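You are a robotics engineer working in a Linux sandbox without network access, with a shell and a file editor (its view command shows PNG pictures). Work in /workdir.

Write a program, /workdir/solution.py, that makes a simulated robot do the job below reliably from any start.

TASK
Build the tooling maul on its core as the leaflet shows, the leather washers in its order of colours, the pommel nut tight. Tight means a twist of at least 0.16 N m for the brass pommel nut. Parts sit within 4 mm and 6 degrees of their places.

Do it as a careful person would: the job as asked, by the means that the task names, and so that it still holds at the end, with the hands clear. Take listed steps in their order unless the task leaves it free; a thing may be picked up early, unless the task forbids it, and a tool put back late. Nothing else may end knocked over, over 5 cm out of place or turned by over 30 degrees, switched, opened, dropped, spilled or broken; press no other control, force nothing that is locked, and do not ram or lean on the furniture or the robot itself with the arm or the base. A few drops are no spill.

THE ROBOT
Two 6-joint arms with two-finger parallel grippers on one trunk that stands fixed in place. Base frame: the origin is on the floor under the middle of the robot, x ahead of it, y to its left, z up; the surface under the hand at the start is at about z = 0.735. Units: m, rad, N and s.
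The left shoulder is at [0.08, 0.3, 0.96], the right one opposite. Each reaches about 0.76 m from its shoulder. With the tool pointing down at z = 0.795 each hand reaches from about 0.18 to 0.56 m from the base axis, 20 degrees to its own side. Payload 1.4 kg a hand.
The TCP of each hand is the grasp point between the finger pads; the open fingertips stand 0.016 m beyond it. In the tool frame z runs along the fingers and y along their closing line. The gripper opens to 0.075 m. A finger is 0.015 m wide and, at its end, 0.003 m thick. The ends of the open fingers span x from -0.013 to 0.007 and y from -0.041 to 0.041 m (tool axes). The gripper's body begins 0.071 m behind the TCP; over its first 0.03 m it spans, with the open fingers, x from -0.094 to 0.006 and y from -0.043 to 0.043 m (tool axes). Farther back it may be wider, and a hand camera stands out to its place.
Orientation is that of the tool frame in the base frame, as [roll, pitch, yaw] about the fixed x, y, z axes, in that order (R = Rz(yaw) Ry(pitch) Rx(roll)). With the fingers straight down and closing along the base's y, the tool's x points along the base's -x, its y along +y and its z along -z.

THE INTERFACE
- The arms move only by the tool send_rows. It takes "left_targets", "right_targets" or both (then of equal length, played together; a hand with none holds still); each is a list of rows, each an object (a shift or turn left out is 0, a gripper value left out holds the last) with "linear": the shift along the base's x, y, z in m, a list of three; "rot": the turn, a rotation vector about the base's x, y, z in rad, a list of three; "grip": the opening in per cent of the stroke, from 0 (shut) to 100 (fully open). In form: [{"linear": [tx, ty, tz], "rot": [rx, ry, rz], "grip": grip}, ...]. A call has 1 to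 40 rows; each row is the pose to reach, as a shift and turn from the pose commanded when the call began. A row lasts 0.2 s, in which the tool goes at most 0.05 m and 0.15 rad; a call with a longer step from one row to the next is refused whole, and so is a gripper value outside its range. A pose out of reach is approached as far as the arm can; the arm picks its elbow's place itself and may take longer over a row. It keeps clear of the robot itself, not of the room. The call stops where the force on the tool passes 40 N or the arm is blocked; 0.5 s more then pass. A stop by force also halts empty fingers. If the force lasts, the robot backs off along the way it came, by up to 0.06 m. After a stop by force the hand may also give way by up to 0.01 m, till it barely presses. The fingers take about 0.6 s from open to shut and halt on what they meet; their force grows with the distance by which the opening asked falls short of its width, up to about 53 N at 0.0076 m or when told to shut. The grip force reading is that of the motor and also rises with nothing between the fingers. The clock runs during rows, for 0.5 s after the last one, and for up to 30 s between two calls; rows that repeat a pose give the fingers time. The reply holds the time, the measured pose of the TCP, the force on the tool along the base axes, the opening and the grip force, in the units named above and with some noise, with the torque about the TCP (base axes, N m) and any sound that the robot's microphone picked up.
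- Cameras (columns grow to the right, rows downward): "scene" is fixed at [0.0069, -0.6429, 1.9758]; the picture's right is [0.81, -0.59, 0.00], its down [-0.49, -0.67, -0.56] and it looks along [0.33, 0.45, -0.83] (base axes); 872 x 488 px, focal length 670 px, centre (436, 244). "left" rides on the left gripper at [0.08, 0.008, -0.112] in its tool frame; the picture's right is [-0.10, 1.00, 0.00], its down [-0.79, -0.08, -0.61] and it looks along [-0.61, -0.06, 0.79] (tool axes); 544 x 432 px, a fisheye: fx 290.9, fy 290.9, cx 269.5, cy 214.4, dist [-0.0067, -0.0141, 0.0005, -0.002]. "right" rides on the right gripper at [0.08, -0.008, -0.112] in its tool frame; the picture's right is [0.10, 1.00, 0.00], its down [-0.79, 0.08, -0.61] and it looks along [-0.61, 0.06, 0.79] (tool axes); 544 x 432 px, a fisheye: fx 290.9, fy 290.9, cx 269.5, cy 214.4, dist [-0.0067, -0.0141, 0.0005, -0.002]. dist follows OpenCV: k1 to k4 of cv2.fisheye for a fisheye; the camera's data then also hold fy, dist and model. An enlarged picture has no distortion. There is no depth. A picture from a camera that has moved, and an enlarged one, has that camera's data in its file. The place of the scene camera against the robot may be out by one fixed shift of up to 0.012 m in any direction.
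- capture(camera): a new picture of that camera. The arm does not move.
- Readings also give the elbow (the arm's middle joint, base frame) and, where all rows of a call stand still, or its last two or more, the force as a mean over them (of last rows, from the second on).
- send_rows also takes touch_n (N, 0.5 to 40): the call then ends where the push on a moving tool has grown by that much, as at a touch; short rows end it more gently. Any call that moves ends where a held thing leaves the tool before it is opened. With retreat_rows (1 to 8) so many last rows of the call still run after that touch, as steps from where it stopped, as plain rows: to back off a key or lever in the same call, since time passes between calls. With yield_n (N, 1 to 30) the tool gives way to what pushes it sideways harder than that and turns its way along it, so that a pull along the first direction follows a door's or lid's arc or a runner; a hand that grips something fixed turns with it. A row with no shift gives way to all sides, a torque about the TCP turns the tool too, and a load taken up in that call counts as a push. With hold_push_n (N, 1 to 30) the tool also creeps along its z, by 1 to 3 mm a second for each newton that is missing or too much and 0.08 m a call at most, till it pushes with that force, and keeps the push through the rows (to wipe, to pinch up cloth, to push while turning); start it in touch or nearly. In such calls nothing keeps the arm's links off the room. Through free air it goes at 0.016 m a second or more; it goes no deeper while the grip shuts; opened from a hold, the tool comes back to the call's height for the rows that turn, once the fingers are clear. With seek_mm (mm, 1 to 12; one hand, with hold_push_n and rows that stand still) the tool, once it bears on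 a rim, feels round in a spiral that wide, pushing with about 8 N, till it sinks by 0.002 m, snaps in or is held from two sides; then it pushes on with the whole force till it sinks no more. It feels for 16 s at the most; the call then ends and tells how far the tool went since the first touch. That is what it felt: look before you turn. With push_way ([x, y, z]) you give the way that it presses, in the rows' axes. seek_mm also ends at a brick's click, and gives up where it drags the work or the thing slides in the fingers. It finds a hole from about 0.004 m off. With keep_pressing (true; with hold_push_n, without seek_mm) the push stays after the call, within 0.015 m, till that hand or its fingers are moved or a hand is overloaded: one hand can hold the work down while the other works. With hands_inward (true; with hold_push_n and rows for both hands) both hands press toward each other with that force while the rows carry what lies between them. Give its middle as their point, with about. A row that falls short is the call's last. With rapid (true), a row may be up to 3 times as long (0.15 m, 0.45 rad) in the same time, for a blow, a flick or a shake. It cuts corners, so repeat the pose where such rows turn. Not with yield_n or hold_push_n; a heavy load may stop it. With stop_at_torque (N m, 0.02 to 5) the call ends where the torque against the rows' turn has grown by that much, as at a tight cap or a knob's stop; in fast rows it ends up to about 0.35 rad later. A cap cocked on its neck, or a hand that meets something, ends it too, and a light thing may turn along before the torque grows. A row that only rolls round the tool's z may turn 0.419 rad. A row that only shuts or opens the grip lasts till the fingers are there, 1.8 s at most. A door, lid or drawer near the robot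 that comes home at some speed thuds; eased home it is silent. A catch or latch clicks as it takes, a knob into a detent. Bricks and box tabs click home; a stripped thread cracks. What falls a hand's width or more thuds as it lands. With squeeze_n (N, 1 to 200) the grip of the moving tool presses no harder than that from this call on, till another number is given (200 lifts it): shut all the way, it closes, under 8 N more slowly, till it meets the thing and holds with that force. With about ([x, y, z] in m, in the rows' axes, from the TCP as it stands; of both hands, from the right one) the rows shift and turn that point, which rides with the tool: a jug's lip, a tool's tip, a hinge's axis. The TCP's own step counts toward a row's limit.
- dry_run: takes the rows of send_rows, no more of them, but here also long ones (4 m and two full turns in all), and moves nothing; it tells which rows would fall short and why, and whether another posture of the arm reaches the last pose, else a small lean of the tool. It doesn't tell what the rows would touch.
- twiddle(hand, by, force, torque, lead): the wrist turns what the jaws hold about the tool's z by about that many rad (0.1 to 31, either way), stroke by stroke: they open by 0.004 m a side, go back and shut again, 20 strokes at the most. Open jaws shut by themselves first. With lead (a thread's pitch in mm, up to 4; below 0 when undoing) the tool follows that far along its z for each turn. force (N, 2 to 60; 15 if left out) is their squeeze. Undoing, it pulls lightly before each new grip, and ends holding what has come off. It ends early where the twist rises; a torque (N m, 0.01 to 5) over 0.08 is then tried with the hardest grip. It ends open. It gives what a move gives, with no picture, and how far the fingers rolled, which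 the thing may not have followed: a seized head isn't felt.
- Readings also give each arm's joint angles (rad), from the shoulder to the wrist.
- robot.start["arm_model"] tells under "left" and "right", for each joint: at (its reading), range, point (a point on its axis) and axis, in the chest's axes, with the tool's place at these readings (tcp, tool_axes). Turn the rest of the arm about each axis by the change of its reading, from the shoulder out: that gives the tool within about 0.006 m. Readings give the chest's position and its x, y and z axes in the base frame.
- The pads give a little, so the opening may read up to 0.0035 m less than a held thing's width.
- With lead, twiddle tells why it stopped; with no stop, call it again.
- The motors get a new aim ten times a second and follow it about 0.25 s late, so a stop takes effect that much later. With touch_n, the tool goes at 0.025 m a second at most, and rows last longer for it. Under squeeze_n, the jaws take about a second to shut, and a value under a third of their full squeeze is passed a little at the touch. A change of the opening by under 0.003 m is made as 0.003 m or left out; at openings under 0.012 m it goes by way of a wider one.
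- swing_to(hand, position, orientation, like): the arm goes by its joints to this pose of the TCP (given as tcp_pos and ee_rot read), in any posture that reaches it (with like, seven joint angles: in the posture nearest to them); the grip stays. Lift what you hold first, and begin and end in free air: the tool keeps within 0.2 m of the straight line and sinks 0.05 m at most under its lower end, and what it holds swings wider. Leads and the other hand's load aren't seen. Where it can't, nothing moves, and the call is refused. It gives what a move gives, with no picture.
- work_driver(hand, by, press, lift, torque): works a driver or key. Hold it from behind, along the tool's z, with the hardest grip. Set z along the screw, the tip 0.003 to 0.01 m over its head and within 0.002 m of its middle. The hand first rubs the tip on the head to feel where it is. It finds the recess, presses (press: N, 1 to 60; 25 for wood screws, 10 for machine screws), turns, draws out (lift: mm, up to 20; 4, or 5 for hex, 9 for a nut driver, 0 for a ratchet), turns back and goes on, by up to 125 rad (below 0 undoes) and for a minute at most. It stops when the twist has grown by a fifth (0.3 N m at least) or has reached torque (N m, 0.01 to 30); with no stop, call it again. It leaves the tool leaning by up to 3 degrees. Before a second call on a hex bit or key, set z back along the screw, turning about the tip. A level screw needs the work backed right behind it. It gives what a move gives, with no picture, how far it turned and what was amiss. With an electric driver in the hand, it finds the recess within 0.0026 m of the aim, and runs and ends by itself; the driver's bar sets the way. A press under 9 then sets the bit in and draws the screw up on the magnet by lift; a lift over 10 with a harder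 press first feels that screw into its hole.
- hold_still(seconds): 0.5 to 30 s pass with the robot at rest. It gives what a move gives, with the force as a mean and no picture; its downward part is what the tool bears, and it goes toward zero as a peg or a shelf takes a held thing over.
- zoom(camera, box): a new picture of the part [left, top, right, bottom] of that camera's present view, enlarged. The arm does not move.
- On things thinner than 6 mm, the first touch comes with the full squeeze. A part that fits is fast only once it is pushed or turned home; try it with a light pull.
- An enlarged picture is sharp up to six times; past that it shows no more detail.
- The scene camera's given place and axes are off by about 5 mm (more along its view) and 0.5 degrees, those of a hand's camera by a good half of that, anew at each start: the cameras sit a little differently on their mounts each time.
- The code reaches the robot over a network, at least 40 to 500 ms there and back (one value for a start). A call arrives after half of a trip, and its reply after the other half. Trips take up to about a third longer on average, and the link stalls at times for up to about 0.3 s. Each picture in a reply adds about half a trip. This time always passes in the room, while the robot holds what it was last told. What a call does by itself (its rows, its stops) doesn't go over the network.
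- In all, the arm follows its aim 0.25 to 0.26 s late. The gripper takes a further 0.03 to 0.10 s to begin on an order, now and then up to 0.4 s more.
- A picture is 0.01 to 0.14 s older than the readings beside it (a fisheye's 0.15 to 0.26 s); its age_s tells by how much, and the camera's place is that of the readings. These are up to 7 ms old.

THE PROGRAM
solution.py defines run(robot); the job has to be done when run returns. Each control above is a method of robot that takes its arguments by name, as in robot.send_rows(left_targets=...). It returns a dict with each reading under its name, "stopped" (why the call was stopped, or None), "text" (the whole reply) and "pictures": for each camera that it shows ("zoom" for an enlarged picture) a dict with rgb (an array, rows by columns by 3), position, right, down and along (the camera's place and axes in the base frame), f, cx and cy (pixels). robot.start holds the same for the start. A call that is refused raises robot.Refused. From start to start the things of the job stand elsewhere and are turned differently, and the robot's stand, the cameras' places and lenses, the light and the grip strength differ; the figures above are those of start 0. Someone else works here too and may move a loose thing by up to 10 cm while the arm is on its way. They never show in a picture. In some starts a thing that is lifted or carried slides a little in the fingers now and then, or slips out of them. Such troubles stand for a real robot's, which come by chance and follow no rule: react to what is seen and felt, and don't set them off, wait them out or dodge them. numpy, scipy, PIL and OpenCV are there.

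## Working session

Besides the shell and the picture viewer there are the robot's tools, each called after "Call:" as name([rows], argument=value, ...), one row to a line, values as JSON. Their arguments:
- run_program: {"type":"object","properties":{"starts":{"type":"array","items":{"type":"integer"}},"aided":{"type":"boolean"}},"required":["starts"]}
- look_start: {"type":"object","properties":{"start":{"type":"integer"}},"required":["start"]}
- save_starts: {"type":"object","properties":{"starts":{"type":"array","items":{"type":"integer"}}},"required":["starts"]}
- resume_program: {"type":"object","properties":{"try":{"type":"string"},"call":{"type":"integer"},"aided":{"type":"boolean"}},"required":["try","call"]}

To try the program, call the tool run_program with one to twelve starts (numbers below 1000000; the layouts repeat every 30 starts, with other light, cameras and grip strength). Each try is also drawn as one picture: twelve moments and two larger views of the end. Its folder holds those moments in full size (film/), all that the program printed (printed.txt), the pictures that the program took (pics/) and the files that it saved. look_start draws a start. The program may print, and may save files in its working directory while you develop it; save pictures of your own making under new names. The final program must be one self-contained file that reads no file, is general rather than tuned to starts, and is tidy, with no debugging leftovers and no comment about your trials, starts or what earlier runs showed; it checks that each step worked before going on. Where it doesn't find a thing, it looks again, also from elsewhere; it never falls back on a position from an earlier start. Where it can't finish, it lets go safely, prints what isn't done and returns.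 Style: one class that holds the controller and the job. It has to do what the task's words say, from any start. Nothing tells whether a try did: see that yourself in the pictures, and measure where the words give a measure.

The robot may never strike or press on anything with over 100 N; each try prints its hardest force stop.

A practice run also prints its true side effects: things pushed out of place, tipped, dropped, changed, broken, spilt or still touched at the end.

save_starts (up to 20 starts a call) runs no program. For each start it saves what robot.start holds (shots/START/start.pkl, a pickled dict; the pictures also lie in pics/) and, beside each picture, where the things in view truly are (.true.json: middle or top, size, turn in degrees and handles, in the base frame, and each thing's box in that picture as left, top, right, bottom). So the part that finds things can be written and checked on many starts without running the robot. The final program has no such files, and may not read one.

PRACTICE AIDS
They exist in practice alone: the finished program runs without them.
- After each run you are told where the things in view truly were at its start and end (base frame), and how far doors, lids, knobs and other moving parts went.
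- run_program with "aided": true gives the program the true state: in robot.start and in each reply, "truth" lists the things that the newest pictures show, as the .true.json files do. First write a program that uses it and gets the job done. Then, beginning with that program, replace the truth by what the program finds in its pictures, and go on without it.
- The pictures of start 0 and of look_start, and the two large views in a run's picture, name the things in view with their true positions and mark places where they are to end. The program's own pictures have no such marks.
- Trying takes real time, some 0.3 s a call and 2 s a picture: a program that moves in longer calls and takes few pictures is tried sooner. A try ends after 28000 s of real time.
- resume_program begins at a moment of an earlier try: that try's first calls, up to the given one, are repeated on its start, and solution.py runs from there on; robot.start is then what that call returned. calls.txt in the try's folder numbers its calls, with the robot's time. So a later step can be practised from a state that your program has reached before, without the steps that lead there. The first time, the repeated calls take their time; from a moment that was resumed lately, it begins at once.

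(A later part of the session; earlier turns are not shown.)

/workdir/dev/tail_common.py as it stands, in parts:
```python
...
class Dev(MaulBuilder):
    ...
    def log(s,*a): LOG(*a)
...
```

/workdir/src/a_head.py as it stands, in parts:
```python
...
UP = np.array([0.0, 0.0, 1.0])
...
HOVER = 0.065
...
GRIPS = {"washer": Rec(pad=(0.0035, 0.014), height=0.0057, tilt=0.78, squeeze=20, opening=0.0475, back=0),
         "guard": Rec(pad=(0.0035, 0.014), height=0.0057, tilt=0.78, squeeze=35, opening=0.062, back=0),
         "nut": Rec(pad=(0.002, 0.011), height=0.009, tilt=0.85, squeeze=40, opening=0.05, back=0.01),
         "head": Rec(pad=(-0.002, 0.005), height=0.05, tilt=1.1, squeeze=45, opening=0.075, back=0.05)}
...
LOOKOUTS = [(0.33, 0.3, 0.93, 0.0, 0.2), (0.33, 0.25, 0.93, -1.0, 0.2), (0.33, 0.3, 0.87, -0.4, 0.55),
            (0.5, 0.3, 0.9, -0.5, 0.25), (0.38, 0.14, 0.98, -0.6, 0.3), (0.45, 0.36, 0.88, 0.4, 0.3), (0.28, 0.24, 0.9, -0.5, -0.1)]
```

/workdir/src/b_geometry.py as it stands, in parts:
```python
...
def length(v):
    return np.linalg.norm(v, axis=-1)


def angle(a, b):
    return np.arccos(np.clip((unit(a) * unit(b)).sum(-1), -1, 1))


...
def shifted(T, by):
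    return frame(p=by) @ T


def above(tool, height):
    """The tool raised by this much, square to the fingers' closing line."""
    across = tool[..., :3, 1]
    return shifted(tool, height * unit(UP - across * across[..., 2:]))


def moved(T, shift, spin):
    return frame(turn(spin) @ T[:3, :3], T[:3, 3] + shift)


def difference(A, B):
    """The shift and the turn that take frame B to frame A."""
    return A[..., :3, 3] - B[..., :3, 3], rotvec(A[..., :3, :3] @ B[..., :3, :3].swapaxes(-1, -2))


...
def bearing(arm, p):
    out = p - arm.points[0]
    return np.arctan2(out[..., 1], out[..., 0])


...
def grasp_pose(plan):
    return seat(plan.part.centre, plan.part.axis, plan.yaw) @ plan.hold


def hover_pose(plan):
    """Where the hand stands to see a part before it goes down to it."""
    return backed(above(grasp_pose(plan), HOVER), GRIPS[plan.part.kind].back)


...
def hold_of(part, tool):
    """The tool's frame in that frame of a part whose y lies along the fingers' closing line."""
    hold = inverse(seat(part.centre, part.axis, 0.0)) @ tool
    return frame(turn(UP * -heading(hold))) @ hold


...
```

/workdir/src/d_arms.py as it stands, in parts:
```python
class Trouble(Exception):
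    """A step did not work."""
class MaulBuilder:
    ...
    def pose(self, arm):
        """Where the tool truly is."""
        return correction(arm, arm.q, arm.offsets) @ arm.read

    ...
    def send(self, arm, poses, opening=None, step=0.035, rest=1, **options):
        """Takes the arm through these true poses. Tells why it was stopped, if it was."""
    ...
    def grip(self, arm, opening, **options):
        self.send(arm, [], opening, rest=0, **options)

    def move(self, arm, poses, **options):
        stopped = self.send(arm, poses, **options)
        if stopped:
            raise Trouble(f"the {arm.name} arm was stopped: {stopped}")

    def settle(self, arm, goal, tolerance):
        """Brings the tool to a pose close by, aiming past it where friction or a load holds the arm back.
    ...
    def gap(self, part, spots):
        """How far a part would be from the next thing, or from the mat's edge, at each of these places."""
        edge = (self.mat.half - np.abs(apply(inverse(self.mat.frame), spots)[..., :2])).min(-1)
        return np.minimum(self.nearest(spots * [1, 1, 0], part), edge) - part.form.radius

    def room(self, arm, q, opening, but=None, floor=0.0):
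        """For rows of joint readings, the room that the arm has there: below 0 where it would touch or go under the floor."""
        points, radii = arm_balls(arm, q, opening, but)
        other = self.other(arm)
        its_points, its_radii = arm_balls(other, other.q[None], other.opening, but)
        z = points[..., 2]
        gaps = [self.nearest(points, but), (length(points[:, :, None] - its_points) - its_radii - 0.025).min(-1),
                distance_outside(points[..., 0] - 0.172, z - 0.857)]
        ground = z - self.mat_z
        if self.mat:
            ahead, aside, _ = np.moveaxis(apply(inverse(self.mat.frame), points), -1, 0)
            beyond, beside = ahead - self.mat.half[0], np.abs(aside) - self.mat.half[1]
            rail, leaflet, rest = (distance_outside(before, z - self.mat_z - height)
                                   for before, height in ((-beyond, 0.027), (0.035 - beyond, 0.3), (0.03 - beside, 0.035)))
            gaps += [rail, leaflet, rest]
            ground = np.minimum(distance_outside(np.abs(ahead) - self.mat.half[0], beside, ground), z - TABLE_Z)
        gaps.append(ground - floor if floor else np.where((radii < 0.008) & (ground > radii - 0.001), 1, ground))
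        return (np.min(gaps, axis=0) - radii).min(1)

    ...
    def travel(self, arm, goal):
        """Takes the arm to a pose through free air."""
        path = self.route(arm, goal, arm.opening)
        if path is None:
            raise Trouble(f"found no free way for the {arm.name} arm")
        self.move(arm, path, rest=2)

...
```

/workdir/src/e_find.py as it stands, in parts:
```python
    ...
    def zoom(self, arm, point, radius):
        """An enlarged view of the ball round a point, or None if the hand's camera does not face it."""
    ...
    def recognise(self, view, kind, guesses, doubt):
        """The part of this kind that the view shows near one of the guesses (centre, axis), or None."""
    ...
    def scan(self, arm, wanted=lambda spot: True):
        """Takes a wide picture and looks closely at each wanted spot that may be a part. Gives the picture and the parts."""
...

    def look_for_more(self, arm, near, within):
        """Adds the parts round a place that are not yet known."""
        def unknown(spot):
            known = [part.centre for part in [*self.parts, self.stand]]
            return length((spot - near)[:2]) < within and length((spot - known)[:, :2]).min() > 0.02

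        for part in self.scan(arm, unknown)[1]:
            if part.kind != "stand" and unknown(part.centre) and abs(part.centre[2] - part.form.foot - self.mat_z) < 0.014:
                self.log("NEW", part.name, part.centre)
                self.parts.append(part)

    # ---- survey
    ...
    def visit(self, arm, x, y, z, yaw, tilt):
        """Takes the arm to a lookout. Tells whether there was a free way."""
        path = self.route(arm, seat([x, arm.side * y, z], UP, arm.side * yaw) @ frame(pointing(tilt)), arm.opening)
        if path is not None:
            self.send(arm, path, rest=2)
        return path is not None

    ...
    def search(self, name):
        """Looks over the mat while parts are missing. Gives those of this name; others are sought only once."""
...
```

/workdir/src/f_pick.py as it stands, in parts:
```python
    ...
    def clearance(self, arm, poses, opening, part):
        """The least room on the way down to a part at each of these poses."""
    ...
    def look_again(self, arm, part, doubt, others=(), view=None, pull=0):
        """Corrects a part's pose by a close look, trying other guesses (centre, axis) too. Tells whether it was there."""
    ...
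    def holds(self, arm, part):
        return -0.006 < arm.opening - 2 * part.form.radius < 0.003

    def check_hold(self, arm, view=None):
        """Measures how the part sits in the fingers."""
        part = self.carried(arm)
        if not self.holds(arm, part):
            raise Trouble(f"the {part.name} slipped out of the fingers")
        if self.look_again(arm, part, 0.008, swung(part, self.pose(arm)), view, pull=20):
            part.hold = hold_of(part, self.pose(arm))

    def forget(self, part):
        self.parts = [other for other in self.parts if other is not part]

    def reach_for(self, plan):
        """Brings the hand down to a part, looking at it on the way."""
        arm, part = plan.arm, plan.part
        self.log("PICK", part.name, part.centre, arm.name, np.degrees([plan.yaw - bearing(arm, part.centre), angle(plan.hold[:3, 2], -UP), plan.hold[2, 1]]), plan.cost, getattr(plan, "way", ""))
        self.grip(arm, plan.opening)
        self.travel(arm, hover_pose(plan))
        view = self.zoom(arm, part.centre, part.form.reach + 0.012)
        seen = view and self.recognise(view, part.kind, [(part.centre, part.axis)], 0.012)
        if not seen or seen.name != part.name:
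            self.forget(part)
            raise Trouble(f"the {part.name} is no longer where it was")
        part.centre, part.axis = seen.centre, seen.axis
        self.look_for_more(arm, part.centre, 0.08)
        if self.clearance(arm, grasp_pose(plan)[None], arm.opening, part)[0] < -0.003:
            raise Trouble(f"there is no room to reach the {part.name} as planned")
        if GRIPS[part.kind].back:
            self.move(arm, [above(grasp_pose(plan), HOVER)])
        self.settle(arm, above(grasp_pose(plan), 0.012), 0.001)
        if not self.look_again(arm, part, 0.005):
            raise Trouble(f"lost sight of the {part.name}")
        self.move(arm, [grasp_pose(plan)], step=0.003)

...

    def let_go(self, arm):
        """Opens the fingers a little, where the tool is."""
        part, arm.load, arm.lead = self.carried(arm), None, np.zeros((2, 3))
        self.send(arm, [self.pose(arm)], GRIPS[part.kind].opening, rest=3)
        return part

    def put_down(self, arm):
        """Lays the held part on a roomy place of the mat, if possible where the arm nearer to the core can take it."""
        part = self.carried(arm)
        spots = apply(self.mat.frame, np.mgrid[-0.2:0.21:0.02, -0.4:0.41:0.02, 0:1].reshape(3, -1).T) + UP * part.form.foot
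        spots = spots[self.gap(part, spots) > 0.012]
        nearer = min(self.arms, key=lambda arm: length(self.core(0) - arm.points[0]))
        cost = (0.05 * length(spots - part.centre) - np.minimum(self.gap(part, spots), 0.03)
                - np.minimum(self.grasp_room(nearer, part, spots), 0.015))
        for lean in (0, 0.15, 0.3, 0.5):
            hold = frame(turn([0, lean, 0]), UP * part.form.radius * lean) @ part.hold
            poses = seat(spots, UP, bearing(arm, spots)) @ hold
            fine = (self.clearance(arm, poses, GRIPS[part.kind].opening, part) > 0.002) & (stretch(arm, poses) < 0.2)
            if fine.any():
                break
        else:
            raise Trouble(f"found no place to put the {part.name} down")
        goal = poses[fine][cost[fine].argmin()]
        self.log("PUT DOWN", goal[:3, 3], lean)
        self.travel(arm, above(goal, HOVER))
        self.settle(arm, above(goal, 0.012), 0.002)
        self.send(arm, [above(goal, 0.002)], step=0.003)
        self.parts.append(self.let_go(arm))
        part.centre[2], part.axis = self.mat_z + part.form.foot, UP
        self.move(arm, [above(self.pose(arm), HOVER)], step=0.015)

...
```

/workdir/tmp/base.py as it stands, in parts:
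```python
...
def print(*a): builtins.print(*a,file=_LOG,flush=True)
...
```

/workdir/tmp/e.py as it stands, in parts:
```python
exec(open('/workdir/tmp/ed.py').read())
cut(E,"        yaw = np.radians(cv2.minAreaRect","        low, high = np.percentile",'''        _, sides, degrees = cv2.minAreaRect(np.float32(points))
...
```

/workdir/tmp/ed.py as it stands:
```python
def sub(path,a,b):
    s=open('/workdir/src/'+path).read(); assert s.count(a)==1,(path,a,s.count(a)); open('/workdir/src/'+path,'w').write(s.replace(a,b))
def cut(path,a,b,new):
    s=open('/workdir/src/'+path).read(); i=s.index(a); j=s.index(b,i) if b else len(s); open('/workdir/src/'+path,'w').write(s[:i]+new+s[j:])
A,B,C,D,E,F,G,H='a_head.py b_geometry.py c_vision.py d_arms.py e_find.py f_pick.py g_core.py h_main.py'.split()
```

```bash
cd /workdir; cat src/g_core.py src/h_main.py dev/tail_common.py dev/t_all.py dev/t_res.py; cat tmp/sum.sh
```

```text
    # ---- putting on the core

    def seen_core(self, arm, height):
        """Where the core's axis is at this height over its tip, as this arm makes it out."""
        return self.core(height) + arm.core_shift

    def on_core(self, arm, height):
        """The tool's pose that has the held part upright on the core, its foot at this height over the tip."""
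        return seat(self.seen_core(arm, height + arm.load.form.foot), UP, bearing(arm, self.core(0))) @ arm.load.hold

    def outward(self, arm):
        return unit((self.core(0) - arm.points[0]) * [1, 1, 0])

    def sight_core(self, arm, view):
        """Corrects how far to the side the arm makes out the core's end. Tells whether that shows."""
        heights = np.linspace(max(self.stack_top() - self.core(0)[2] + 0.003, -0.038), -0.002, 32)[:, None]
        axis, side = self.seen_core(arm, 0) + heights * UP, unit(np.cross(UP, self.core(0) - view.pos))
        radii = np.interp(heights, *CORE_RADII)
        points, tangents = np.vstack([axis - radii * side, axis + radii * side]), np.tile(UP, (64, 1))
        shift = slide(view, [(points, tangents)], 0.006, 0.0004)[1][0] @ side
        for reach in (0.001, 0.0006):
            step, score = snap([find_edges(view, points + shift * side, tangents, [side], reach)], [0.01])
            shift += step[0]
        self.debug_core(view, points + shift * side, shift, score)
        if score > 0.17:
            arm.core_shift = arm.core_shift + shift * side
        return score > 0.17

    def gauge(self, arm, part):
        """How far off the arm makes out the core's tip, by a part on top of the stack; None if that is not seen there."""
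        seen = Rec(**{**vars(part), "centre": part.centre + arm.core_shift})
        others = [(seen.centre + by * UP, UP) for by in (-0.004, 0.004)]
        if not self.look_again(arm, seen, 0.005, others) or seen.score < 0.4 or angle(seen.axis, UP) > 0.1:
            return None
        off = seen.centre + seen.axis * (self.core(0) - part.centre)[2] - self.seen_core(arm, 0)
        self.log("gauge", off * 1e3, off @ self.outward(arm) * 1e3, arm.core_shift @ self.outward(arm) * 1e3)
        return off if length(off[:2]) < 0.008 and abs(off[2]) < (0.0045 if part.kind == "washer" else 0.007) else None

    def line_up(self, arm):
        """Brings the held part upright over the core's tip."""
        part = arm.load
        for _ in range(6):
            self.settle(arm, self.on_core(arm, 0.011), 0.0008)
            low, high = self.seen_core(arm, -0.035), self.carried(arm).centre + part.form.top * UP
            view = self.zoom(arm, (low + high) / 2, max(length(high - low) / 2, part.form.radius) + 0.008)
            self.check_hold(arm, view)
            if not view or not self.sight_core(arm, view):
                raise Trouble("the core is not where it was")
            miss = (part.centre - part.form.foot * part.axis - self.seen_core(arm, 0.011)) * [1, 1, 0.4]
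            self.log("line up", miss * 1e3, arm.core_shift * 1e3, arm.lead[0] * 1e3)
            if length(miss) < 0.0011 and angle(part.axis, UP) < 0.035:
                return
        raise Trouble(f"could not line the {part.name} up with the core")

    def depth_on_core(self, arm):
        """How far the held part has gone over the core's tip, less how far the tip has pushed it aside."""
        part = Rec(**vars(self.carried(arm)))
        upright = self.look_again(arm, part, 0.006, swung(part, self.pose(arm)), pull=20) and angle(part.axis, UP) < 0.2
        off = self.seen_core(arm, part.form.foot) - part.centre
        self.log("depth", off[2] * 1e3, upright, -off @ self.outward(arm) * 1e3)
        return off[2] - max(length(off[:2]) - 0.0015, 0) if upright else -1

    def lower_on_tip(self, arm):
        """Lowers the part that is lined up. Tells whether it went over the tip."""
        self.move(arm, [backed(self.on_core(arm, -0.002), 0.0005), self.on_core(arm, -0.0095)], step=0.002)
        return self.depth_on_core(arm) > 0.004

    def enter(self, arm):
        """Takes the held part to the core and puts it over the tip; if it catches, a little farther out, then nearer."""
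        part = arm.load
        self.travel(arm, self.over_core(arm, part.form, part.hold))
        self.check_hold(arm)
        off = self.gauge(arm, self.built[-1]) if self.built else None
        if off is not None:
            arm.core_shift = arm.core_shift + 0.6 * off
        for farther in (0, 0.002, -0.004, 0.002):
            arm.core_shift = arm.core_shift + farther * self.outward(arm)
            self.line_up(arm)
            if self.start_nut(arm) if part.kind == "nut" else self.lower_on_tip(arm):
                return
            self.move(arm, [shifted(self.pose(arm), UP * 0.025)], step=0.005)
            self.travel(arm, self.over_core(arm, part.form, part.hold))
            self.check_hold(arm)
        raise Trouble(f"the {part.name} did not go on the core")

    def on_stack(self, arm, part):
        """Whether a part has come down on top of the stack; if in doubt, the hand looks again from elsewhere."""
        part.centre, part.axis = np.r_[self.stand.centre[:2], self.stack_top() + part.form.foot], UP
        off = self.gauge(arm, part)
        if off is None:
            out = length((self.core(0) - arm.points[0])[:2])
            self.travel(arm, self.station(arm, bearing(arm, self.core(0)), out - 0.09, part.centre[2] + 0.08, 0.7))
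            off = self.gauge(arm, part)
        if off is not None and part.kind != "head":
            arm.core_shift = arm.core_shift + 0.6 * off * UP
        return off is not None

    def thread(self, arm):
        """Takes the part that is on the tip down as far as the hand can go, and lets it slide home."""
        part = arm.load
        balls = apply(part.hold, HAND_BALLS[:, :3]) + UP * part.form.foot
        over = length(balls[:, :2]) < HAND_BALLS[:, 3] + 0.009
        lowest = (0.008 + HAND_BALLS[over, 3] - balls[over, 2]).max(initial=self.stack_top() - self.core(0)[2] + 0.003)
        self.log("lowest", lowest)
        if lowest < -0.012:
            self.send(arm, [self.on_core(arm, lowest)], step=0.01, touch_n=15)
        self.let_go(arm)
        self.move(arm, [shifted(backed(self.pose(arm), 0.07), UP * 0.02)], step=0.02)
        if not self.on_stack(arm, part):
            self.log("NOTE not seen on stack")
            if not self.built or self.gauge(arm, self.built[-1]) is not None:
                raise Trouble(f"the {part.name} is not on the stack")
        self.built.append(part)

    # ---- the nut

    def start_nut(self, arm):
        """Presses the nut that is lined up lightly on the tip, and turns it back, then forward. Tells whether it is on."""
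        self.move(arm, [backed(self.on_core(arm, -0.001), 0.0005), pressing(self.on_core(arm, -NUT_MOUTH), 0.008)], step=0.002)
        if self.depth_on_core(arm) < 0:
            return False
        centre, hold = self.seen_core(arm, arm.load.form.foot - NUT_MOUTH), pressing(arm.load.hold, 0.003)
        first, last = sweep(arm, centre, hold)
        arm.lead = np.zeros((2, 3))
        self.move(arm, arc(hold, [centre, centre], [heading(self.pose(arm)), first]), step=0.04)
        self.send(arm, arc(hold, [centre, centre], [first, last]), step=0.04, stop_at_torque=TWIST)
        return self.depth_on_core(arm) > 0.0025 or self.withstands_pull(arm)

    def withstands_pull(self, arm):
        """Whether the held part stays where it is under a light pull upward."""
        before = self.pose(arm)
        self.move(arm, [pressing(before, -0.016)], step=0.004)
        rise = self.pose(arm)[2, 3] - before[2, 3]
        self.log("NOTE pull", rise)
        self.move(arm, [before], step=0.004)
        return rise < 0.004

    def leave_nut(self, arm):
        self.built.append(self.let_go(arm))
        self.move(arm, [above(self.pose(arm), 0.04)], step=0.015)

    def find_nut(self, arm):
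        """Where the nut stands on the core, as this arm makes it out."""
        nut = Rec(**vars(self.built[-1]))
        if not self.look_again(arm, nut, 0.006) or angle(nut.axis, UP) > 0.1:
            raise Trouble("the nut does not stand on the core")
        self.built[-1].centre = nut.centre
        return nut.centre

    def screw_down(self):
        """Turns the nut stroke by stroke, till it is down on the washers and has twice stopped the hand by its twist."""
        nut, opening = self.built[-1], TURNING_GRIP.opening
        holds = planned_hold(nut.form, TURNING_GRIP, np.radians([50, 55, 60, 65]))
        arm, hold = max(((arm, hold) for arm in self.arms for hold in holds),
                        key=lambda way: np.subtract(*sweep(way[0], nut.centre, way[1])))
        first, last = sweep(arm, nut.centre, hold)
        self.log("SCREW", arm.name, np.degrees([first, last]), np.degrees(angle(hold[:3, 2], -UP)))
        self.park_both()
        self.grip(arm, opening)
        self.travel(arm, seat(nut.centre + UP * 0.03, UP, last) @ hold)
        self.move(arm, [seat(self.find_nut(arm), UP, last) @ hold], step=0.01)
        end, drift = self.find_nut(arm), None
        advance = PITCH * (first - last) / (2 * np.pi)
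        heights, stops = [], 0
        for _ in range(int(0.02 / advance)):
            self.move(arm, arc(hold, [nut.centre] * 2, [heading(self.pose(arm)), first]), step=0.04)
            centre = self.find_nut(arm)
            drift = end - centre if drift is None else drift
            heights.append(centre[2])
            down = centre[2] - nut.form.foot - self.stack_top() + nut.form.foot + nut.form.top - arm.core_shift[2] < 0.005
            self.move(arm, [seat(centre, UP, first) @ hold])
            self.grip(arm, 0, squeeze_n=TURNING_GRIP.squeeze)
            stopped = self.send(arm, arc(hold, [centre, centre + drift - advance * UP], [first, last]), step=0.04, stop_at_torque=TWIST)
            self.log("STROKE", len(heights), (centre - self.core(0)) * 1e3, down, stopped, first - heading(self.pose(arm)), self.last[arm.name + "_wrist_torque"])
            self.send(arm, [self.pose(arm)], opening, rest=3)
            stops = stops + 1 if stopped and "torque" in stopped else 0
            if down and stops >= 2:
                self.move(arm, [above(self.pose(arm), 0.04)], step=0.015)
                return
        raise Trouble("the nut did not come tight")
    # ---- the job

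    def recover(self):
        """Frees both hands after a setback. A part that is on the core, or has fallen on it, stays there."""
        for arm in self.arms:
            part = arm.load and self.carried(arm)
            off = part and part.centre - self.seen_core(arm, part.form.foot)
            if part and self.holds(arm, part):
                if length(off[:2]) > 0.012 or off[2] > -0.004:
                    self.put_down(arm)
                else:
                    self.leave_on_core(arm)
                continue
            arm.load, arm.lead = None, np.zeros((2, 3))
            self.send(arm, [self.pose(arm)], arm.opening + 0.015 * (arm.shut and arm.opening > 0.005), rest=3)
            low = self.mat_z + 0.09 - self.pose(arm)[2, 3]
            if low > 0:
                self.send(arm, [above(self.pose(arm), low)], step=0.015)
            if part and length(off[:2]) < 0.04 and self.landed(arm, part):
                self.built.append(part)

    def landed(self, arm, part):
        """Whether a part that fell near the core has gone on it."""
        if part.kind != "nut":
            return self.on_stack(arm, part)
        part.centre, part.axis = self.seen_core(arm, part.form.foot - NUT_MOUTH), UP
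        return self.look_again(arm, part, 0.005) and part.score > 0.42 and angle(part.axis, UP) < 0.1

    def leave_on_core(self, arm):
        if arm.load.kind == "nut":
            self.leave_nut(arm)
        else:
            self.thread(arm)

    def advance(self):
        """Does the next step of the leaflet."""
        if len(self.built) == len(LEAFLET):
            self.screw_down()
            self.tight = True
            return
        arm = self.fetch(LEAFLET[len(self.built)])
        self.enter(arm)
        self.leave_on_core(arm)

    def build(self):
        while not self.tight:
            try:
                if self.setbacks:
                    self.recover()
                self.advance()
                self.setbacks = 0
                self.debug_built()
            except Trouble as trouble:
                self.log("TROUBLE", trouble)
                self.setbacks += 1
                if self.setbacks > 7:
                    raise
        self.park_both()

# ======== DEV ========
import pickle, time, traceback, builtins
np.set_printoptions(precision=4,suppress=True,linewidth=220)
_LOG=open('log.txt','w'); RECS=[]
def LOG(*a):
    builtins.print(*[round(float(x),4) if isinstance(x,(float,np.floating)) else x for x in a],file=_LOG,flush=True)
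def draw(v,items,size=272):
    im=np.clip(v.img,0,255).astype(np.uint8)[:,:,::-1].copy(); k=size/max(im.shape[:2])
    im=cv2.resize(im,None,fx=k,fy=k,interpolation=cv2.INTER_AREA)
    for P,col in items:
        for u in project(v,np.reshape(P,(-1,3))): cv2.circle(im,tuple(int(a) for a in np.clip(u*k-.5,-1e4,1e4)*16),10,col,-1,cv2.LINE_AA,4)
    return im
def label(im,*lines):
    for i,t in enumerate(lines):
        cv2.putText(im,t,(2,12+13*i),0,.42,(0,0,0),3); cv2.putText(im,t,(2,12+13*i),0,.42,(255,255,255),1)
    return im
def grid(ims,cols,path):
    if not ims: return
    H=max(i.shape[0] for i in ims);W=max(i.shape[1] for i in ims)
    ims=[np.pad(i,((0,H-i.shape[0]),(0,W-i.shape[1]),(0,0))) for i in ims]
    ims+=[ims[0]*0]*(-len(ims)%cols)
    cv2.imwrite(path,np.vstack([np.hstack(ims[i:i+cols]) for i in range(0,len(ims),cols)]))
class Dev(MaulBuilder):
    VERB=True
    def log(s,*a): LOG(*a)
    def pic(s,im):
        if not hasattr(s,'ims'): s.ims=[]
        s.ims.append(im); return len(s.ims)-1
    def flush(s,name,cols=12):
        ims=getattr(s,'ims',[]); n=cols*max(1,1300//getattr(s,'SZ',160))
        for k in range(0,len(ims),n): grid(ims[k:k+n],cols,f'{name}{k//n}.jpg')
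        s.ims=[]
    def debug_fit(s,view,kind,name,f,colour,holed):
        ok=f.score>.42 and holed and unlike(colour,name)<.27; n=-1
        if f.score>.33: n=s.pic(label(draw(view,[(outline(SHAPES[kind],f.centre,f.axis,view.pos,40)[0],(0,255,0) if ok else (0,0,255))],getattr(s,'SZ',160)),f'{len(getattr(s,"ims",[]))} {name} {f.score:.2f} {"H"*int(holed)}'))
        if n>=0: LOG('fit',n,name,'OK' if ok else '--',f.centre.round(4),f'{f.score:.2f} z{(f.centre[2]-SHAPES[kind].foot-s.mat_z)*1e3:.1f} t{np.degrees(angle(f.axis,UP)):.1f}',colour.round(2),holed)
    def debug_again(s,view,part,f):
        if not view: return LOG('again: no view')
        n=s.pic(label(draw(view,[(in_sight(view,*outline(part.form,f.centre,f.axis,view.pos,60))[0],(0,255,0))],getattr(s,'SZ',160))[::-1,::-1].copy(),f'{len(getattr(s,"ims",[]))} {part.name} {f.score:.2f}'))
        LOG('again',n,part.name,f.centre.round(4),'d',((f.centre-part.centre)*1e3).round(1),np.degrees(angle(f.axis,part.axis)).round(1),'tilt',np.degrees(angle(f.axis,UP)).round(1),round(f.score,2))
    def debug_survey(s):
        LOG('calib',*[np.r_[np.degrees(a.offsets[:6]),a.offsets[6:]*1e3].round(1) for a in s.arms],s.mat_z,len(s.parts),s.stand and s.stand.centre,s.mat and (s.mat.frame[:2,3],s.mat.half),'cpu',round(time.process_time(),1))
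    def note(s,r):
        s.last=r
        if r is not s.robot.start: s.calls=getattr(s,'calls',0)+1
        return super().note(r)
    def debug_core(s,view,P,shift,score):
        n=s.pic(label(draw(view,[(P[::3],(255,0,255))],getattr(s,'SZ',160))[::-1,::-1].copy(),f'{len(getattr(s,"ims",[]))} core {score:.2f}'))
        LOG('core',n,np.round(shift*1e3,2),round(score,2))
    def debug_built(s):
        LOG('BUILT',len(s.built),'call',s.calls,'cpu',round(time.process_time()))
        s.save(f'state{len(s.built)}{"t"*s.tight}.pkl')
    def debug_send(s,arm,stopped):
        if 1:
            RECS.append(dict(call=s.calls,arm=arm.name,q=arm.q,cmd=arm.command,read=arm.read,F=arm.force,M=s.last[arm.name+'_wrist_torque'],load=arm.load and arm.load.kind,stopped=stopped))
            d=difference(arm.read,arm.command)
            if s.VERB or stopped: LOG('  send',s.calls,arm.name[0],s.pose(arm)[:3,3].round(4),'err',(d[0]*1e3).round(1),np.degrees(d[1]).round(1),'F',arm.force,'M',s.last[arm.name+'_wrist_torque'],'w',arm.opening,'t',s.last['time_s'],stopped or '')
        if 'sound' in s.last or 'heard' in s.last['text'] or 'microphone' in s.last['text']: LOG('SOUND',s.last['text'][-300:])
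    def save(s,name='state.pkl'):
        d={k:v for k,v in s.__dict__.items() if k not in('robot','ims','last','wide_views')}; d['arms']=s.arms
        pickle.dump(d,open(name,'wb'))
    @classmethod
    def load(c,robot,path):
        s=c.__new__(c); s.__dict__.update(pickle.load(open(path,'rb'))); s.robot=robot; s.note(robot.start); s.setbacks=0; s.tight=False; s.expected=19
        for a in s.arms: a.shut=False; a.lead=getattr(a,'lead',np.zeros((2,3))); a.core_shift=getattr(a,'core_shift',np.zeros(3))
        for p in s.parts+s.built+[a.load for a in s.arms if a.load]: p.form=SHAPES[p.kind]
        return s
def guarded(b,f):
    try: f()
    except Exception: LOG(traceback.format_exc()); print('FAILED',len(b.built),traceback.format_exc().strip().split('\n')[-1][-150:])
    b.flush('ids',1920//getattr(b,'SZ',160)); b.save('end.pkl'); pickle.dump(RECS,open('recs.pkl','wb'))
def run(robot):
    b=Dev(robot)
    def job():
        b.find_cameras(); b.survey(); b.flush('survey'); b.save('state0.pkl'); LOG('SAVED at call',b.calls); b.SZ=192
        for p in b.parts: LOG('part',p.name,p.centre,round(np.degrees(angle(p.axis,UP))),p.score)
        b.build()
        LOG('DONE',b.calls)
    guarded(b,job)
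def run(robot):
    b=Dev.load(robot,STATE); b.SZ=192
    def job():
        if UPTO:
            while len(b.built)<UPTO:
                try:
                    if b.setbacks: b.recover()
                    b.advance(); b.setbacks=0; b.debug_built()
                except Trouble as t:
                    LOG('TROUBLE',t); b.setbacks+=1
                    if b.setbacks>3: raise
        else: b.build()
        LOG('DONE',b.calls)
    guarded(b,job)
#!/bin/bash
# usage: sum.sh runprefix
for d in /workdir/runs/$1_start*; do echo -n "== $(basename $d): "; grep -E "^(TROUBLE|BUILT|NEW|PUT DOWN|SOUND|DONE|NOTE)" $d/log.txt | cut -c1-120 | awk '{ if ($1=="BUILT") {b=$2"@"$4} else if ($1=="DONE") printf "DONE@%s", $2; else printf "\n  [after %s] %s ", b,$0 } END {print " last " b}'; done
```

```bash
cd /workdir; cat > tmp/hov.py <<'E'
import re,glob,numpy as np
np.set_printoptions(precision=1,suppress=True,linewidth=200)
R=[]
for d in sorted(glob.glob('runs/03[67]_start*')):
    L=open(d+'/log.txt').read().split('\n')
    for i,l in enumerate(L):
        if l.startswith('PICK'):
            c=np.array(re.search(r'\[([^\]]*)\]',l).group(1).split(),float)
            for m in L[i+1:i+8]:
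                if m.startswith('fit'):
                    if ' OK ' in m:
                        s=np.array(re.search(r'\[([^\]]*)\]',m).group(1).split(),float); R.append((d[-8:],l.split()[1],(s-c)*1e3,c,l[l.index(']')+1:][:50]))
                    break
D=np.array([r[2] for r in R]); print(len(D),D.std(0),np.percentile(np.hypot(D[:,0],D[:,1]),[50,90,99]))
for r in R:
    if np.hypot(*r[2][:2])>4.5 or abs(r[2][2])>5: print(r[0],r[1],r[2],r[3]*1e3,r[4])
E
python3 tmp/hov.py
```

```text
303 [2.9 3.4 1.9] [2.1 4.2 8.4]
_start40 tan [ 1.9 -8.2  3.9] [622.2 -17.9 747.7]  left [ 0. 45.  0.] 0.9628 
_start40 nut [-1.8 -6.3  1. ] [396.7   9.1 757.4]  left [ 0. 50.  0.] 0.6417 
_start41 tan [-1.   0.4  6.2] [331.1 247.4 747.6]  right [ 0. 45.  0.] 0.8683 
_start44 head [ 1.4 -0.5  5.9] [635.9  79.1 774.7]  right [ 0. 60.  0.] 1.0224 
_start44 black [-1.7 -4.3  3.3] [ 484.1 -116.4  748.1]  left [ 0. 45.  0.] 0.7556 
_start45 tan [-0.4  2.5  5.4] [406.4  74.3 748.2]  right [ 0. 45.  0.] 0.6692 
_start45 nut [4.4 2.6 0.8] [ 604.9 -137.6  757.1]  right [ 0. 45.  0.] 0.8376 
_start46 head [1.3 2.7 6.1] [616.5  29.8 775.5]  right [10. 60.  0.] 0.9754 
_start47 guard [ 4.9 -6.5  3.1] [626.4  -2.5 748.5]  left [20. 50.  0.] 1.3392 
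_start47 burgundy [ 1.4 -4.5 -0.1] [327.1 -66.1 748. ]  left [ 0. 45.  0.] 0.622 
_start47 burgundy [ 0.5 -5.8  1.2] [ 415.3 -161.8  748. ]  left [ 0. 45.  0.] 0.7449 
_start47 black [ -3.9  -1.2 -10.6] [ 515.  -187.8  747.6]  left [ 0. 50.  0.] 1.5031 
_start47 tan [ 2.   4.4 -0.9] [529.7 459.8 747.9]  left [10. 45.  0.] 0.6911 
_start47 burgundy [ 0.4 -6.9  2.4] [ 455.5 -220.9  747.6]  left [ 0. 50.  0.] 1.1636 
_start48 tan [-5.1  0.8 -2.1] [648.5  28.2 752.3]  left [-20.  45.   0.] 1.1893 
_start50 guard [ 3.8 -6.5  5.7] [ 598.  -112.5  749.8]  left [ 0. 45.  0.] 1.18 
_start50 burgundy [ 1.2 -3.7  6.4] [ 532.5 -139.3  747.7]  left [ 0. 45.  0.] 0.8094 
_start50 tan [0.4 7.3 4.6] [523.5 477.1 745.1]  left [50. 60.  0.] 2.258 
_start50 tan [ 9.2 -4.2  6.6] [578.5 125.6 747.5]  left [-80.  45.   0.] 5.1935 
_start50 tan [-8.9  1.  -4.1] [587.7 121.4 754.1]  left [-50.  40.   0.] 2.1402 
_start50 nut [4.6 2.9 2.9] [641.2  24.5 757.3]  right [ 0. 50.  0.] 0.9903 
_start51 head [43.2 45.7 -0.5] [453.3 243.5 776.5]  left [ 0. 60.  0.] 0.6305 
_start51 burgundy [-1.6 -4.8  4.9] [568.8  44.8 746.5]  left [-70.  50.   0.] 3.6258 
_start52 head [-3.4  0.6 12.2] [358.9 213.9 773.5]  right [20. 60.  0.] 1.0057 
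_start52 tan [ 1.1 -4.5  1.8] [447.1  43.8 747.6]  left [30. 45.  0.] 0.6298 
_start52 burgundy [ 1.6 -4.3  2.5] [461.7 -30.4 747.6]  left [ 0. 45.  0.] 0.6851 
_start52 black [-0.4 -4.3  5.7] [ 470.  -217.8  747.7]  left [ 0. 45.  0.] 0.9323 
_start52 tan [ 0.  -4.6  4. ] [635.9  -6.9 747.2]  left [40. 50.  0.] 2.1507 
_start52 tan [-1.  -5.   2.6] [530.  -14.7 747.7]  left [70. 45.  0.] 3.2833 
_start52 black [-0.3 -6.   4.5] [ 546.7 -143.1  747.7]  left [ 0. 45.  0.] 0.8314 
_start52 nut [ 4.1 -3.4 -1.8] [527.4 180.  756.9]  left [ 0. 45.  0.] 0.7529 
_start54 black [ 2.1 -2.5  5.3] [608.  -60.7 747.2]  left [-10.  45.   0.] 0.9002 
_start54 tan [ 2.8 -1.1  5. ] [714.4  24.  748.2]  left [  0.      55.     -39.4936] 2.5098 [-0.025 
```

```bash
cd /workdir; tmp/sum.sh 036 | cut -c1-150; tmp/sum.sh 037 | cut -c1-150 | grep -v "no room\|cannot get"; cat > tmp/he.py <<'E'
import re,glob,numpy as np
np.set_printoptions(precision=1,suppress=True,linewidth=200)
R=[]
for d in sorted(glob.glob('runs/03[67]_start*')):
    L=open(d+'/log.txt').read().split('\n'); first=False
    for l in L:
        if l.startswith('PICK'): first=True; n=l.split()[1]
        if l.startswith('hold error') and first:
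            first=False; a=[np.array(x.split(),float) for x in re.findall(r'\[([^\]]*)\]',l)]; R.append((d[-8:],n,a[0],a[1]))
D=np.array([r[2] for r in R]); print(len(D),D.mean(0),D.std(0))
for r in R:
    if np.linalg.norm(r[2])>3.3: print(*r)
E
python3 tmp/he.py
```

```text
== 036_start39: DONE@852 last 19@851
== 036_start40: DONE@870 last 19@869
== 036_start41: DONE@882 last 19@881
== 036_start42: 
  [after 18@729] NOTE pull 0.0017 DONE@880 last 19@879
== 036_start43: DONE@851 last 19@850
== 036_start44: 
  [after ] TROUBLE the right arm was stopped: stopped in row 7 (right hand): the held thing left the tool; the commanded pose is no 
  [after ] NEW head [0.6359 0.0791 0.7747] DONE@891 last 19@890
== 036_start45: DONE@900 last 19@899
== 036_start54: 
  [after ] TROUBLE found no free way for the right arm 
  [after ] TROUBLE found no free way for the right arm 
  [after ] TROUBLE found no free way for the right arm 
  [after ] TROUBLE found no free way for the right arm 
  [after ] TROUBLE found no free way for the right arm 
  [after ] TROUBLE found no free way for the right arm 
  [after ] TROUBLE found no free way for the right arm 
  [after ] TROUBLE found no free way for the right arm  last 
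== 037_start46: DONE@910 last 19@909
== 037_start47: 
== 037_start48: 
  [after 15@826] NEW tan [0.674  0.2263 0.7469] 
  [after 17@900] PUT DOWN [0.4173 0.0344 0.7625] 0 DONE@1126 last 19@1125
== 037_start49: 
  [after 7@465] TROUBLE the right arm was stopped: stopped in row 5 (right hand): the held thing left the tool; the commanded pose is no 
  [after 7@465] NEW burgundy [ 0.3384 -0.3053  0.748 ] 
  [after 13@664] TROUBLE the right arm was stopped: stopped in row 6 (right hand): the force on the tool passed its limit at 40 N (the re DONE@985 las
== 037_start50: 
  [after 1@306] PUT DOWN [ 0.5887 -0.1153  0.7613] 0 
  [after 15@698] PUT DOWN [0.5974 0.169  0.7623] 0 
  [after 18@818] TROUBLE the right arm was stopped: stopped in row 6 (right hand): the held thing left the tool; the commanded pose is no DONE@969 las
== 037_start51: 
  [after ] TROUBLE the head is no longer where it was 
  [after ] NEW head [0.4965 0.2892 0.776 ] 
  [after 16@702] TROUBLE the left arm was stopped: stopped in row 5 (left hand): the held thing left the tool; the commanded pose is now  
  [after 16@702] NEW burgundy [0.5688 0.0448 0.7465] 
  [after 18@797] NOTE pull 0.0025 DONE@949 last 19@948
== 037_start52: 
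  [after 5@403] TROUBLE lost sight of the tan 
  [after 5@403] TROUBLE the tan is no longer where it was 
  [after 5@403] NEW tan [0.4471 0.0438 0.7476] 
  [after 16@729] PUT DOWN [ 0.5997 -0.0853  0.762 ] 0 
  [after 17@774] PUT DOWN [ 0.537  -0.146   0.7623] 0 DONE@977 last 19@976
== 037_start54: 
  [after 4@338] TROUBLE lost sight of the tan 
  [after 4@338] TROUBLE the tan is no longer where it was 
  [after 4@338] NEW tan [ 0.301  -0.3191  0.7476] 
  [after 18@785] NOTE pull 0.002 DONE@929 last 19@928
291 [0.  0.1 0.6] [0.8 0.6 1.3]
_start39 burgundy [ 2.4 -1.2  3.3] [-0.4 -0.1  0. ]
_start42 black [0.5 1.1 4.3] [ 0.8 -0.  -0. ]
_start48 black [-0.6 -1.2  3.3] [-0.7  0.  -0. ]
_start49 tan [ 1.2 -0.3  3.7] [-0.1 -0.1  0. ]
_start49 tan [ 4.2 -1.   4.2] [ 0.3 -0.8 -0. ]
_start49 black [ 2.9 -0.2  3.1] [-0.  -0.2  0. ]
_start50 black [ 2.9 -1.   2.7] [-0.2 -0.3  0. ]
_start50 nut [ 1.9  0.3 15.3] [-0.9 -0.3  0. ]
_start54 black [-0.9 -0.2  3.8] [-0.2 -0.1  0. ]
```

```bash
cd /workdir; cat > tmp/e1.py <<'E'
exec(open('/workdir/tmp/ed.py').read())
cut(F,'    def reach_for(self, plan):','    def let_go(self, arm):','''    def lower(self, arm, goal):
        """Takes the tool slowly down the last of its way, and eases off if it meets something."""
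        if self.send(arm, [goal], step=0.003, touch_n=18):
            self.move(arm, [above(self.pose(arm), 0.001)])

    def reach_for(self, plan):
        """Brings the hand down to a part, looking at it on the way. The plan then has the part as this arm makes it out."""
        arm, part = plan.arm, plan.part
        self.log("PICK", part.name, part.centre, arm.name, np.degrees([plan.yaw - bearing(arm, part.centre), angle(plan.hold[:3, 2], -UP), plan.hold[2, 1]]), plan.cost, getattr(plan, "way", ""))
        self.grip(arm, plan.opening)
        self.travel(arm, hover_pose(plan))
        view = self.zoom(arm, part.centre, part.form.reach + 0.012)
        seen = view and self.recognise(view, part.kind, [(part.centre, part.axis)], 0.012)
        if not seen or seen.name != part.name:
            self.forget(part)
            raise Trouble(f"the {part.name} is no longer where it was")
        part.axis = seen.axis
        if length((seen.centre - part.centre)[:2]) > 0.009:
            part.centre[:2] = seen.centre[:2]
        self.look_for_more(arm, part.centre, 0.08)
        if self.clearance(arm, grasp_pose(plan)[None], arm.opening, part)[0] < -0.003:
            raise Trouble(f"there is no room to reach the {part.name} as planned")
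        plan.part = seen
        if GRIPS[part.kind].back:
            self.move(arm, [above(grasp_pose(plan), HOVER)])
        self.settle(arm, above(grasp_pose(plan), 0.012), 0.001)
        if not self.look_again(arm, seen, 0.005):
            raise Trouble(f"lost sight of the {part.name}")
        self.lower(arm, grasp_pose(plan))

    def drag(self, plan):
        arm, part = plan.arm, plan.part
        self.reach_for(plan)
        seen, end = plan.part, shifted(grasp_pose(plan), plan.way)
        self.move(arm, shifted(np.array([grasp_pose(plan), end]), -0.003 * UP), step=0.005)
        self.forget(part)
        self.move(arm, [above(end, HOVER)], step=0.01)
        seen.centre, seen.axis = seen.centre + plan.way, UP
        if self.look_again(arm, seen, 0.012):
            self.remember(seen)

    def pick(self, plan):
        arm, listed = plan.arm, plan.part
        self.reach_for(plan)
        part = plan.part
        self.look_again(arm, part, 0.004)
        part.hold = hold_of(part, self.pose(arm))
        self.log("hold error", (difference(part.hold, plan.hold)[0] * 1e3), np.degrees(difference(part.hold, plan.hold)[1]))
        if length(difference(part.hold, plan.hold)[0]) > 0.007:
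            raise Trouble(f"the fingers did not get down to the {part.name}")
        self.grip(arm, 0, squeeze_n=GRIPS[part.kind].squeeze)
        if not self.holds(arm, part):
            raise Trouble(f"the fingers missed the {part.name}")
        self.forget(listed)
        arm.load = part
        self.settle(arm, above(self.pose(arm), 0.04), 0.003)
        self.check_hold(arm)
        self.log("hold error", (difference(part.hold, plan.hold)[0] * 1e3), np.degrees(difference(part.hold, plan.hold)[1]))

''')
sub(F,'''        self.send(arm, [above(goal, 0.002)], step=0.003)
        self.parts.append(self.let_go(arm))
        part.centre[2], part.axis = self.mat_z + part.form.foot, UP
''','''        self.lower(arm, above(goal, 0.002))
        self.remember(self.let_go(arm))
        part.centre[2], part.axis = self.mat_z + part.form.foot, UP
''')
sub(F,'''    def forget(self, part):
        self.parts = [other for other in self.parts if other is not part]

''','')
sub(E,'''    def look_for_more(self''','''    def remember(self, part):
        part.centre[2] = max(part.centre[2], self.mat_z + part.form.foot)
        self.parts.append(part)

    def forget(self, part):
        self.parts = [other for other in self.parts if other is not part]

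    def look_for_more(self''')
sub(E,'''                self.log("NEW", part.name, part.centre)
                self.parts.append(part)''','''                self.log("NEW", part.name, part.centre)
                self.remember(part)''')
sub(E,'''            else:
                self.parts.append(part)''','''            else:
                self.remember(part)''')
sub(D,'''for before, height in ((-beyond, 0.027),''','''for before, height in ((-0.007 - beyond, 0.027),''')
sub(D,'''        edge = (self.mat.half - np.abs(''','''        edge = (self.mat.half - [0.007, 0] - np.abs(''')
open('/workdir/src/'+E,'a').write('''
    def find_stand(self):
        """Looks for the stand from one lookout after another, in case it has been moved."""
        for place, arm in product(LOOKOUTS, self.arms):
            found = self.scan(arm, lambda spot: length(spot - self.stand.centre) < 0.13)[1] if self.visit(arm, *place) else []
            for shift in [(part.centre - self.stand.centre) * [1, 1, 0] for part in found if part.kind == "stand"]:
                self.log("NOTE stand", shift)
                for thing in [self.stand, *self.built] if length(shift) > 0.005 else []:
                    thing.centre = thing.centre + shift
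                return

''')
E
python3 tmp/e1.py
```

```text
(no output)
```

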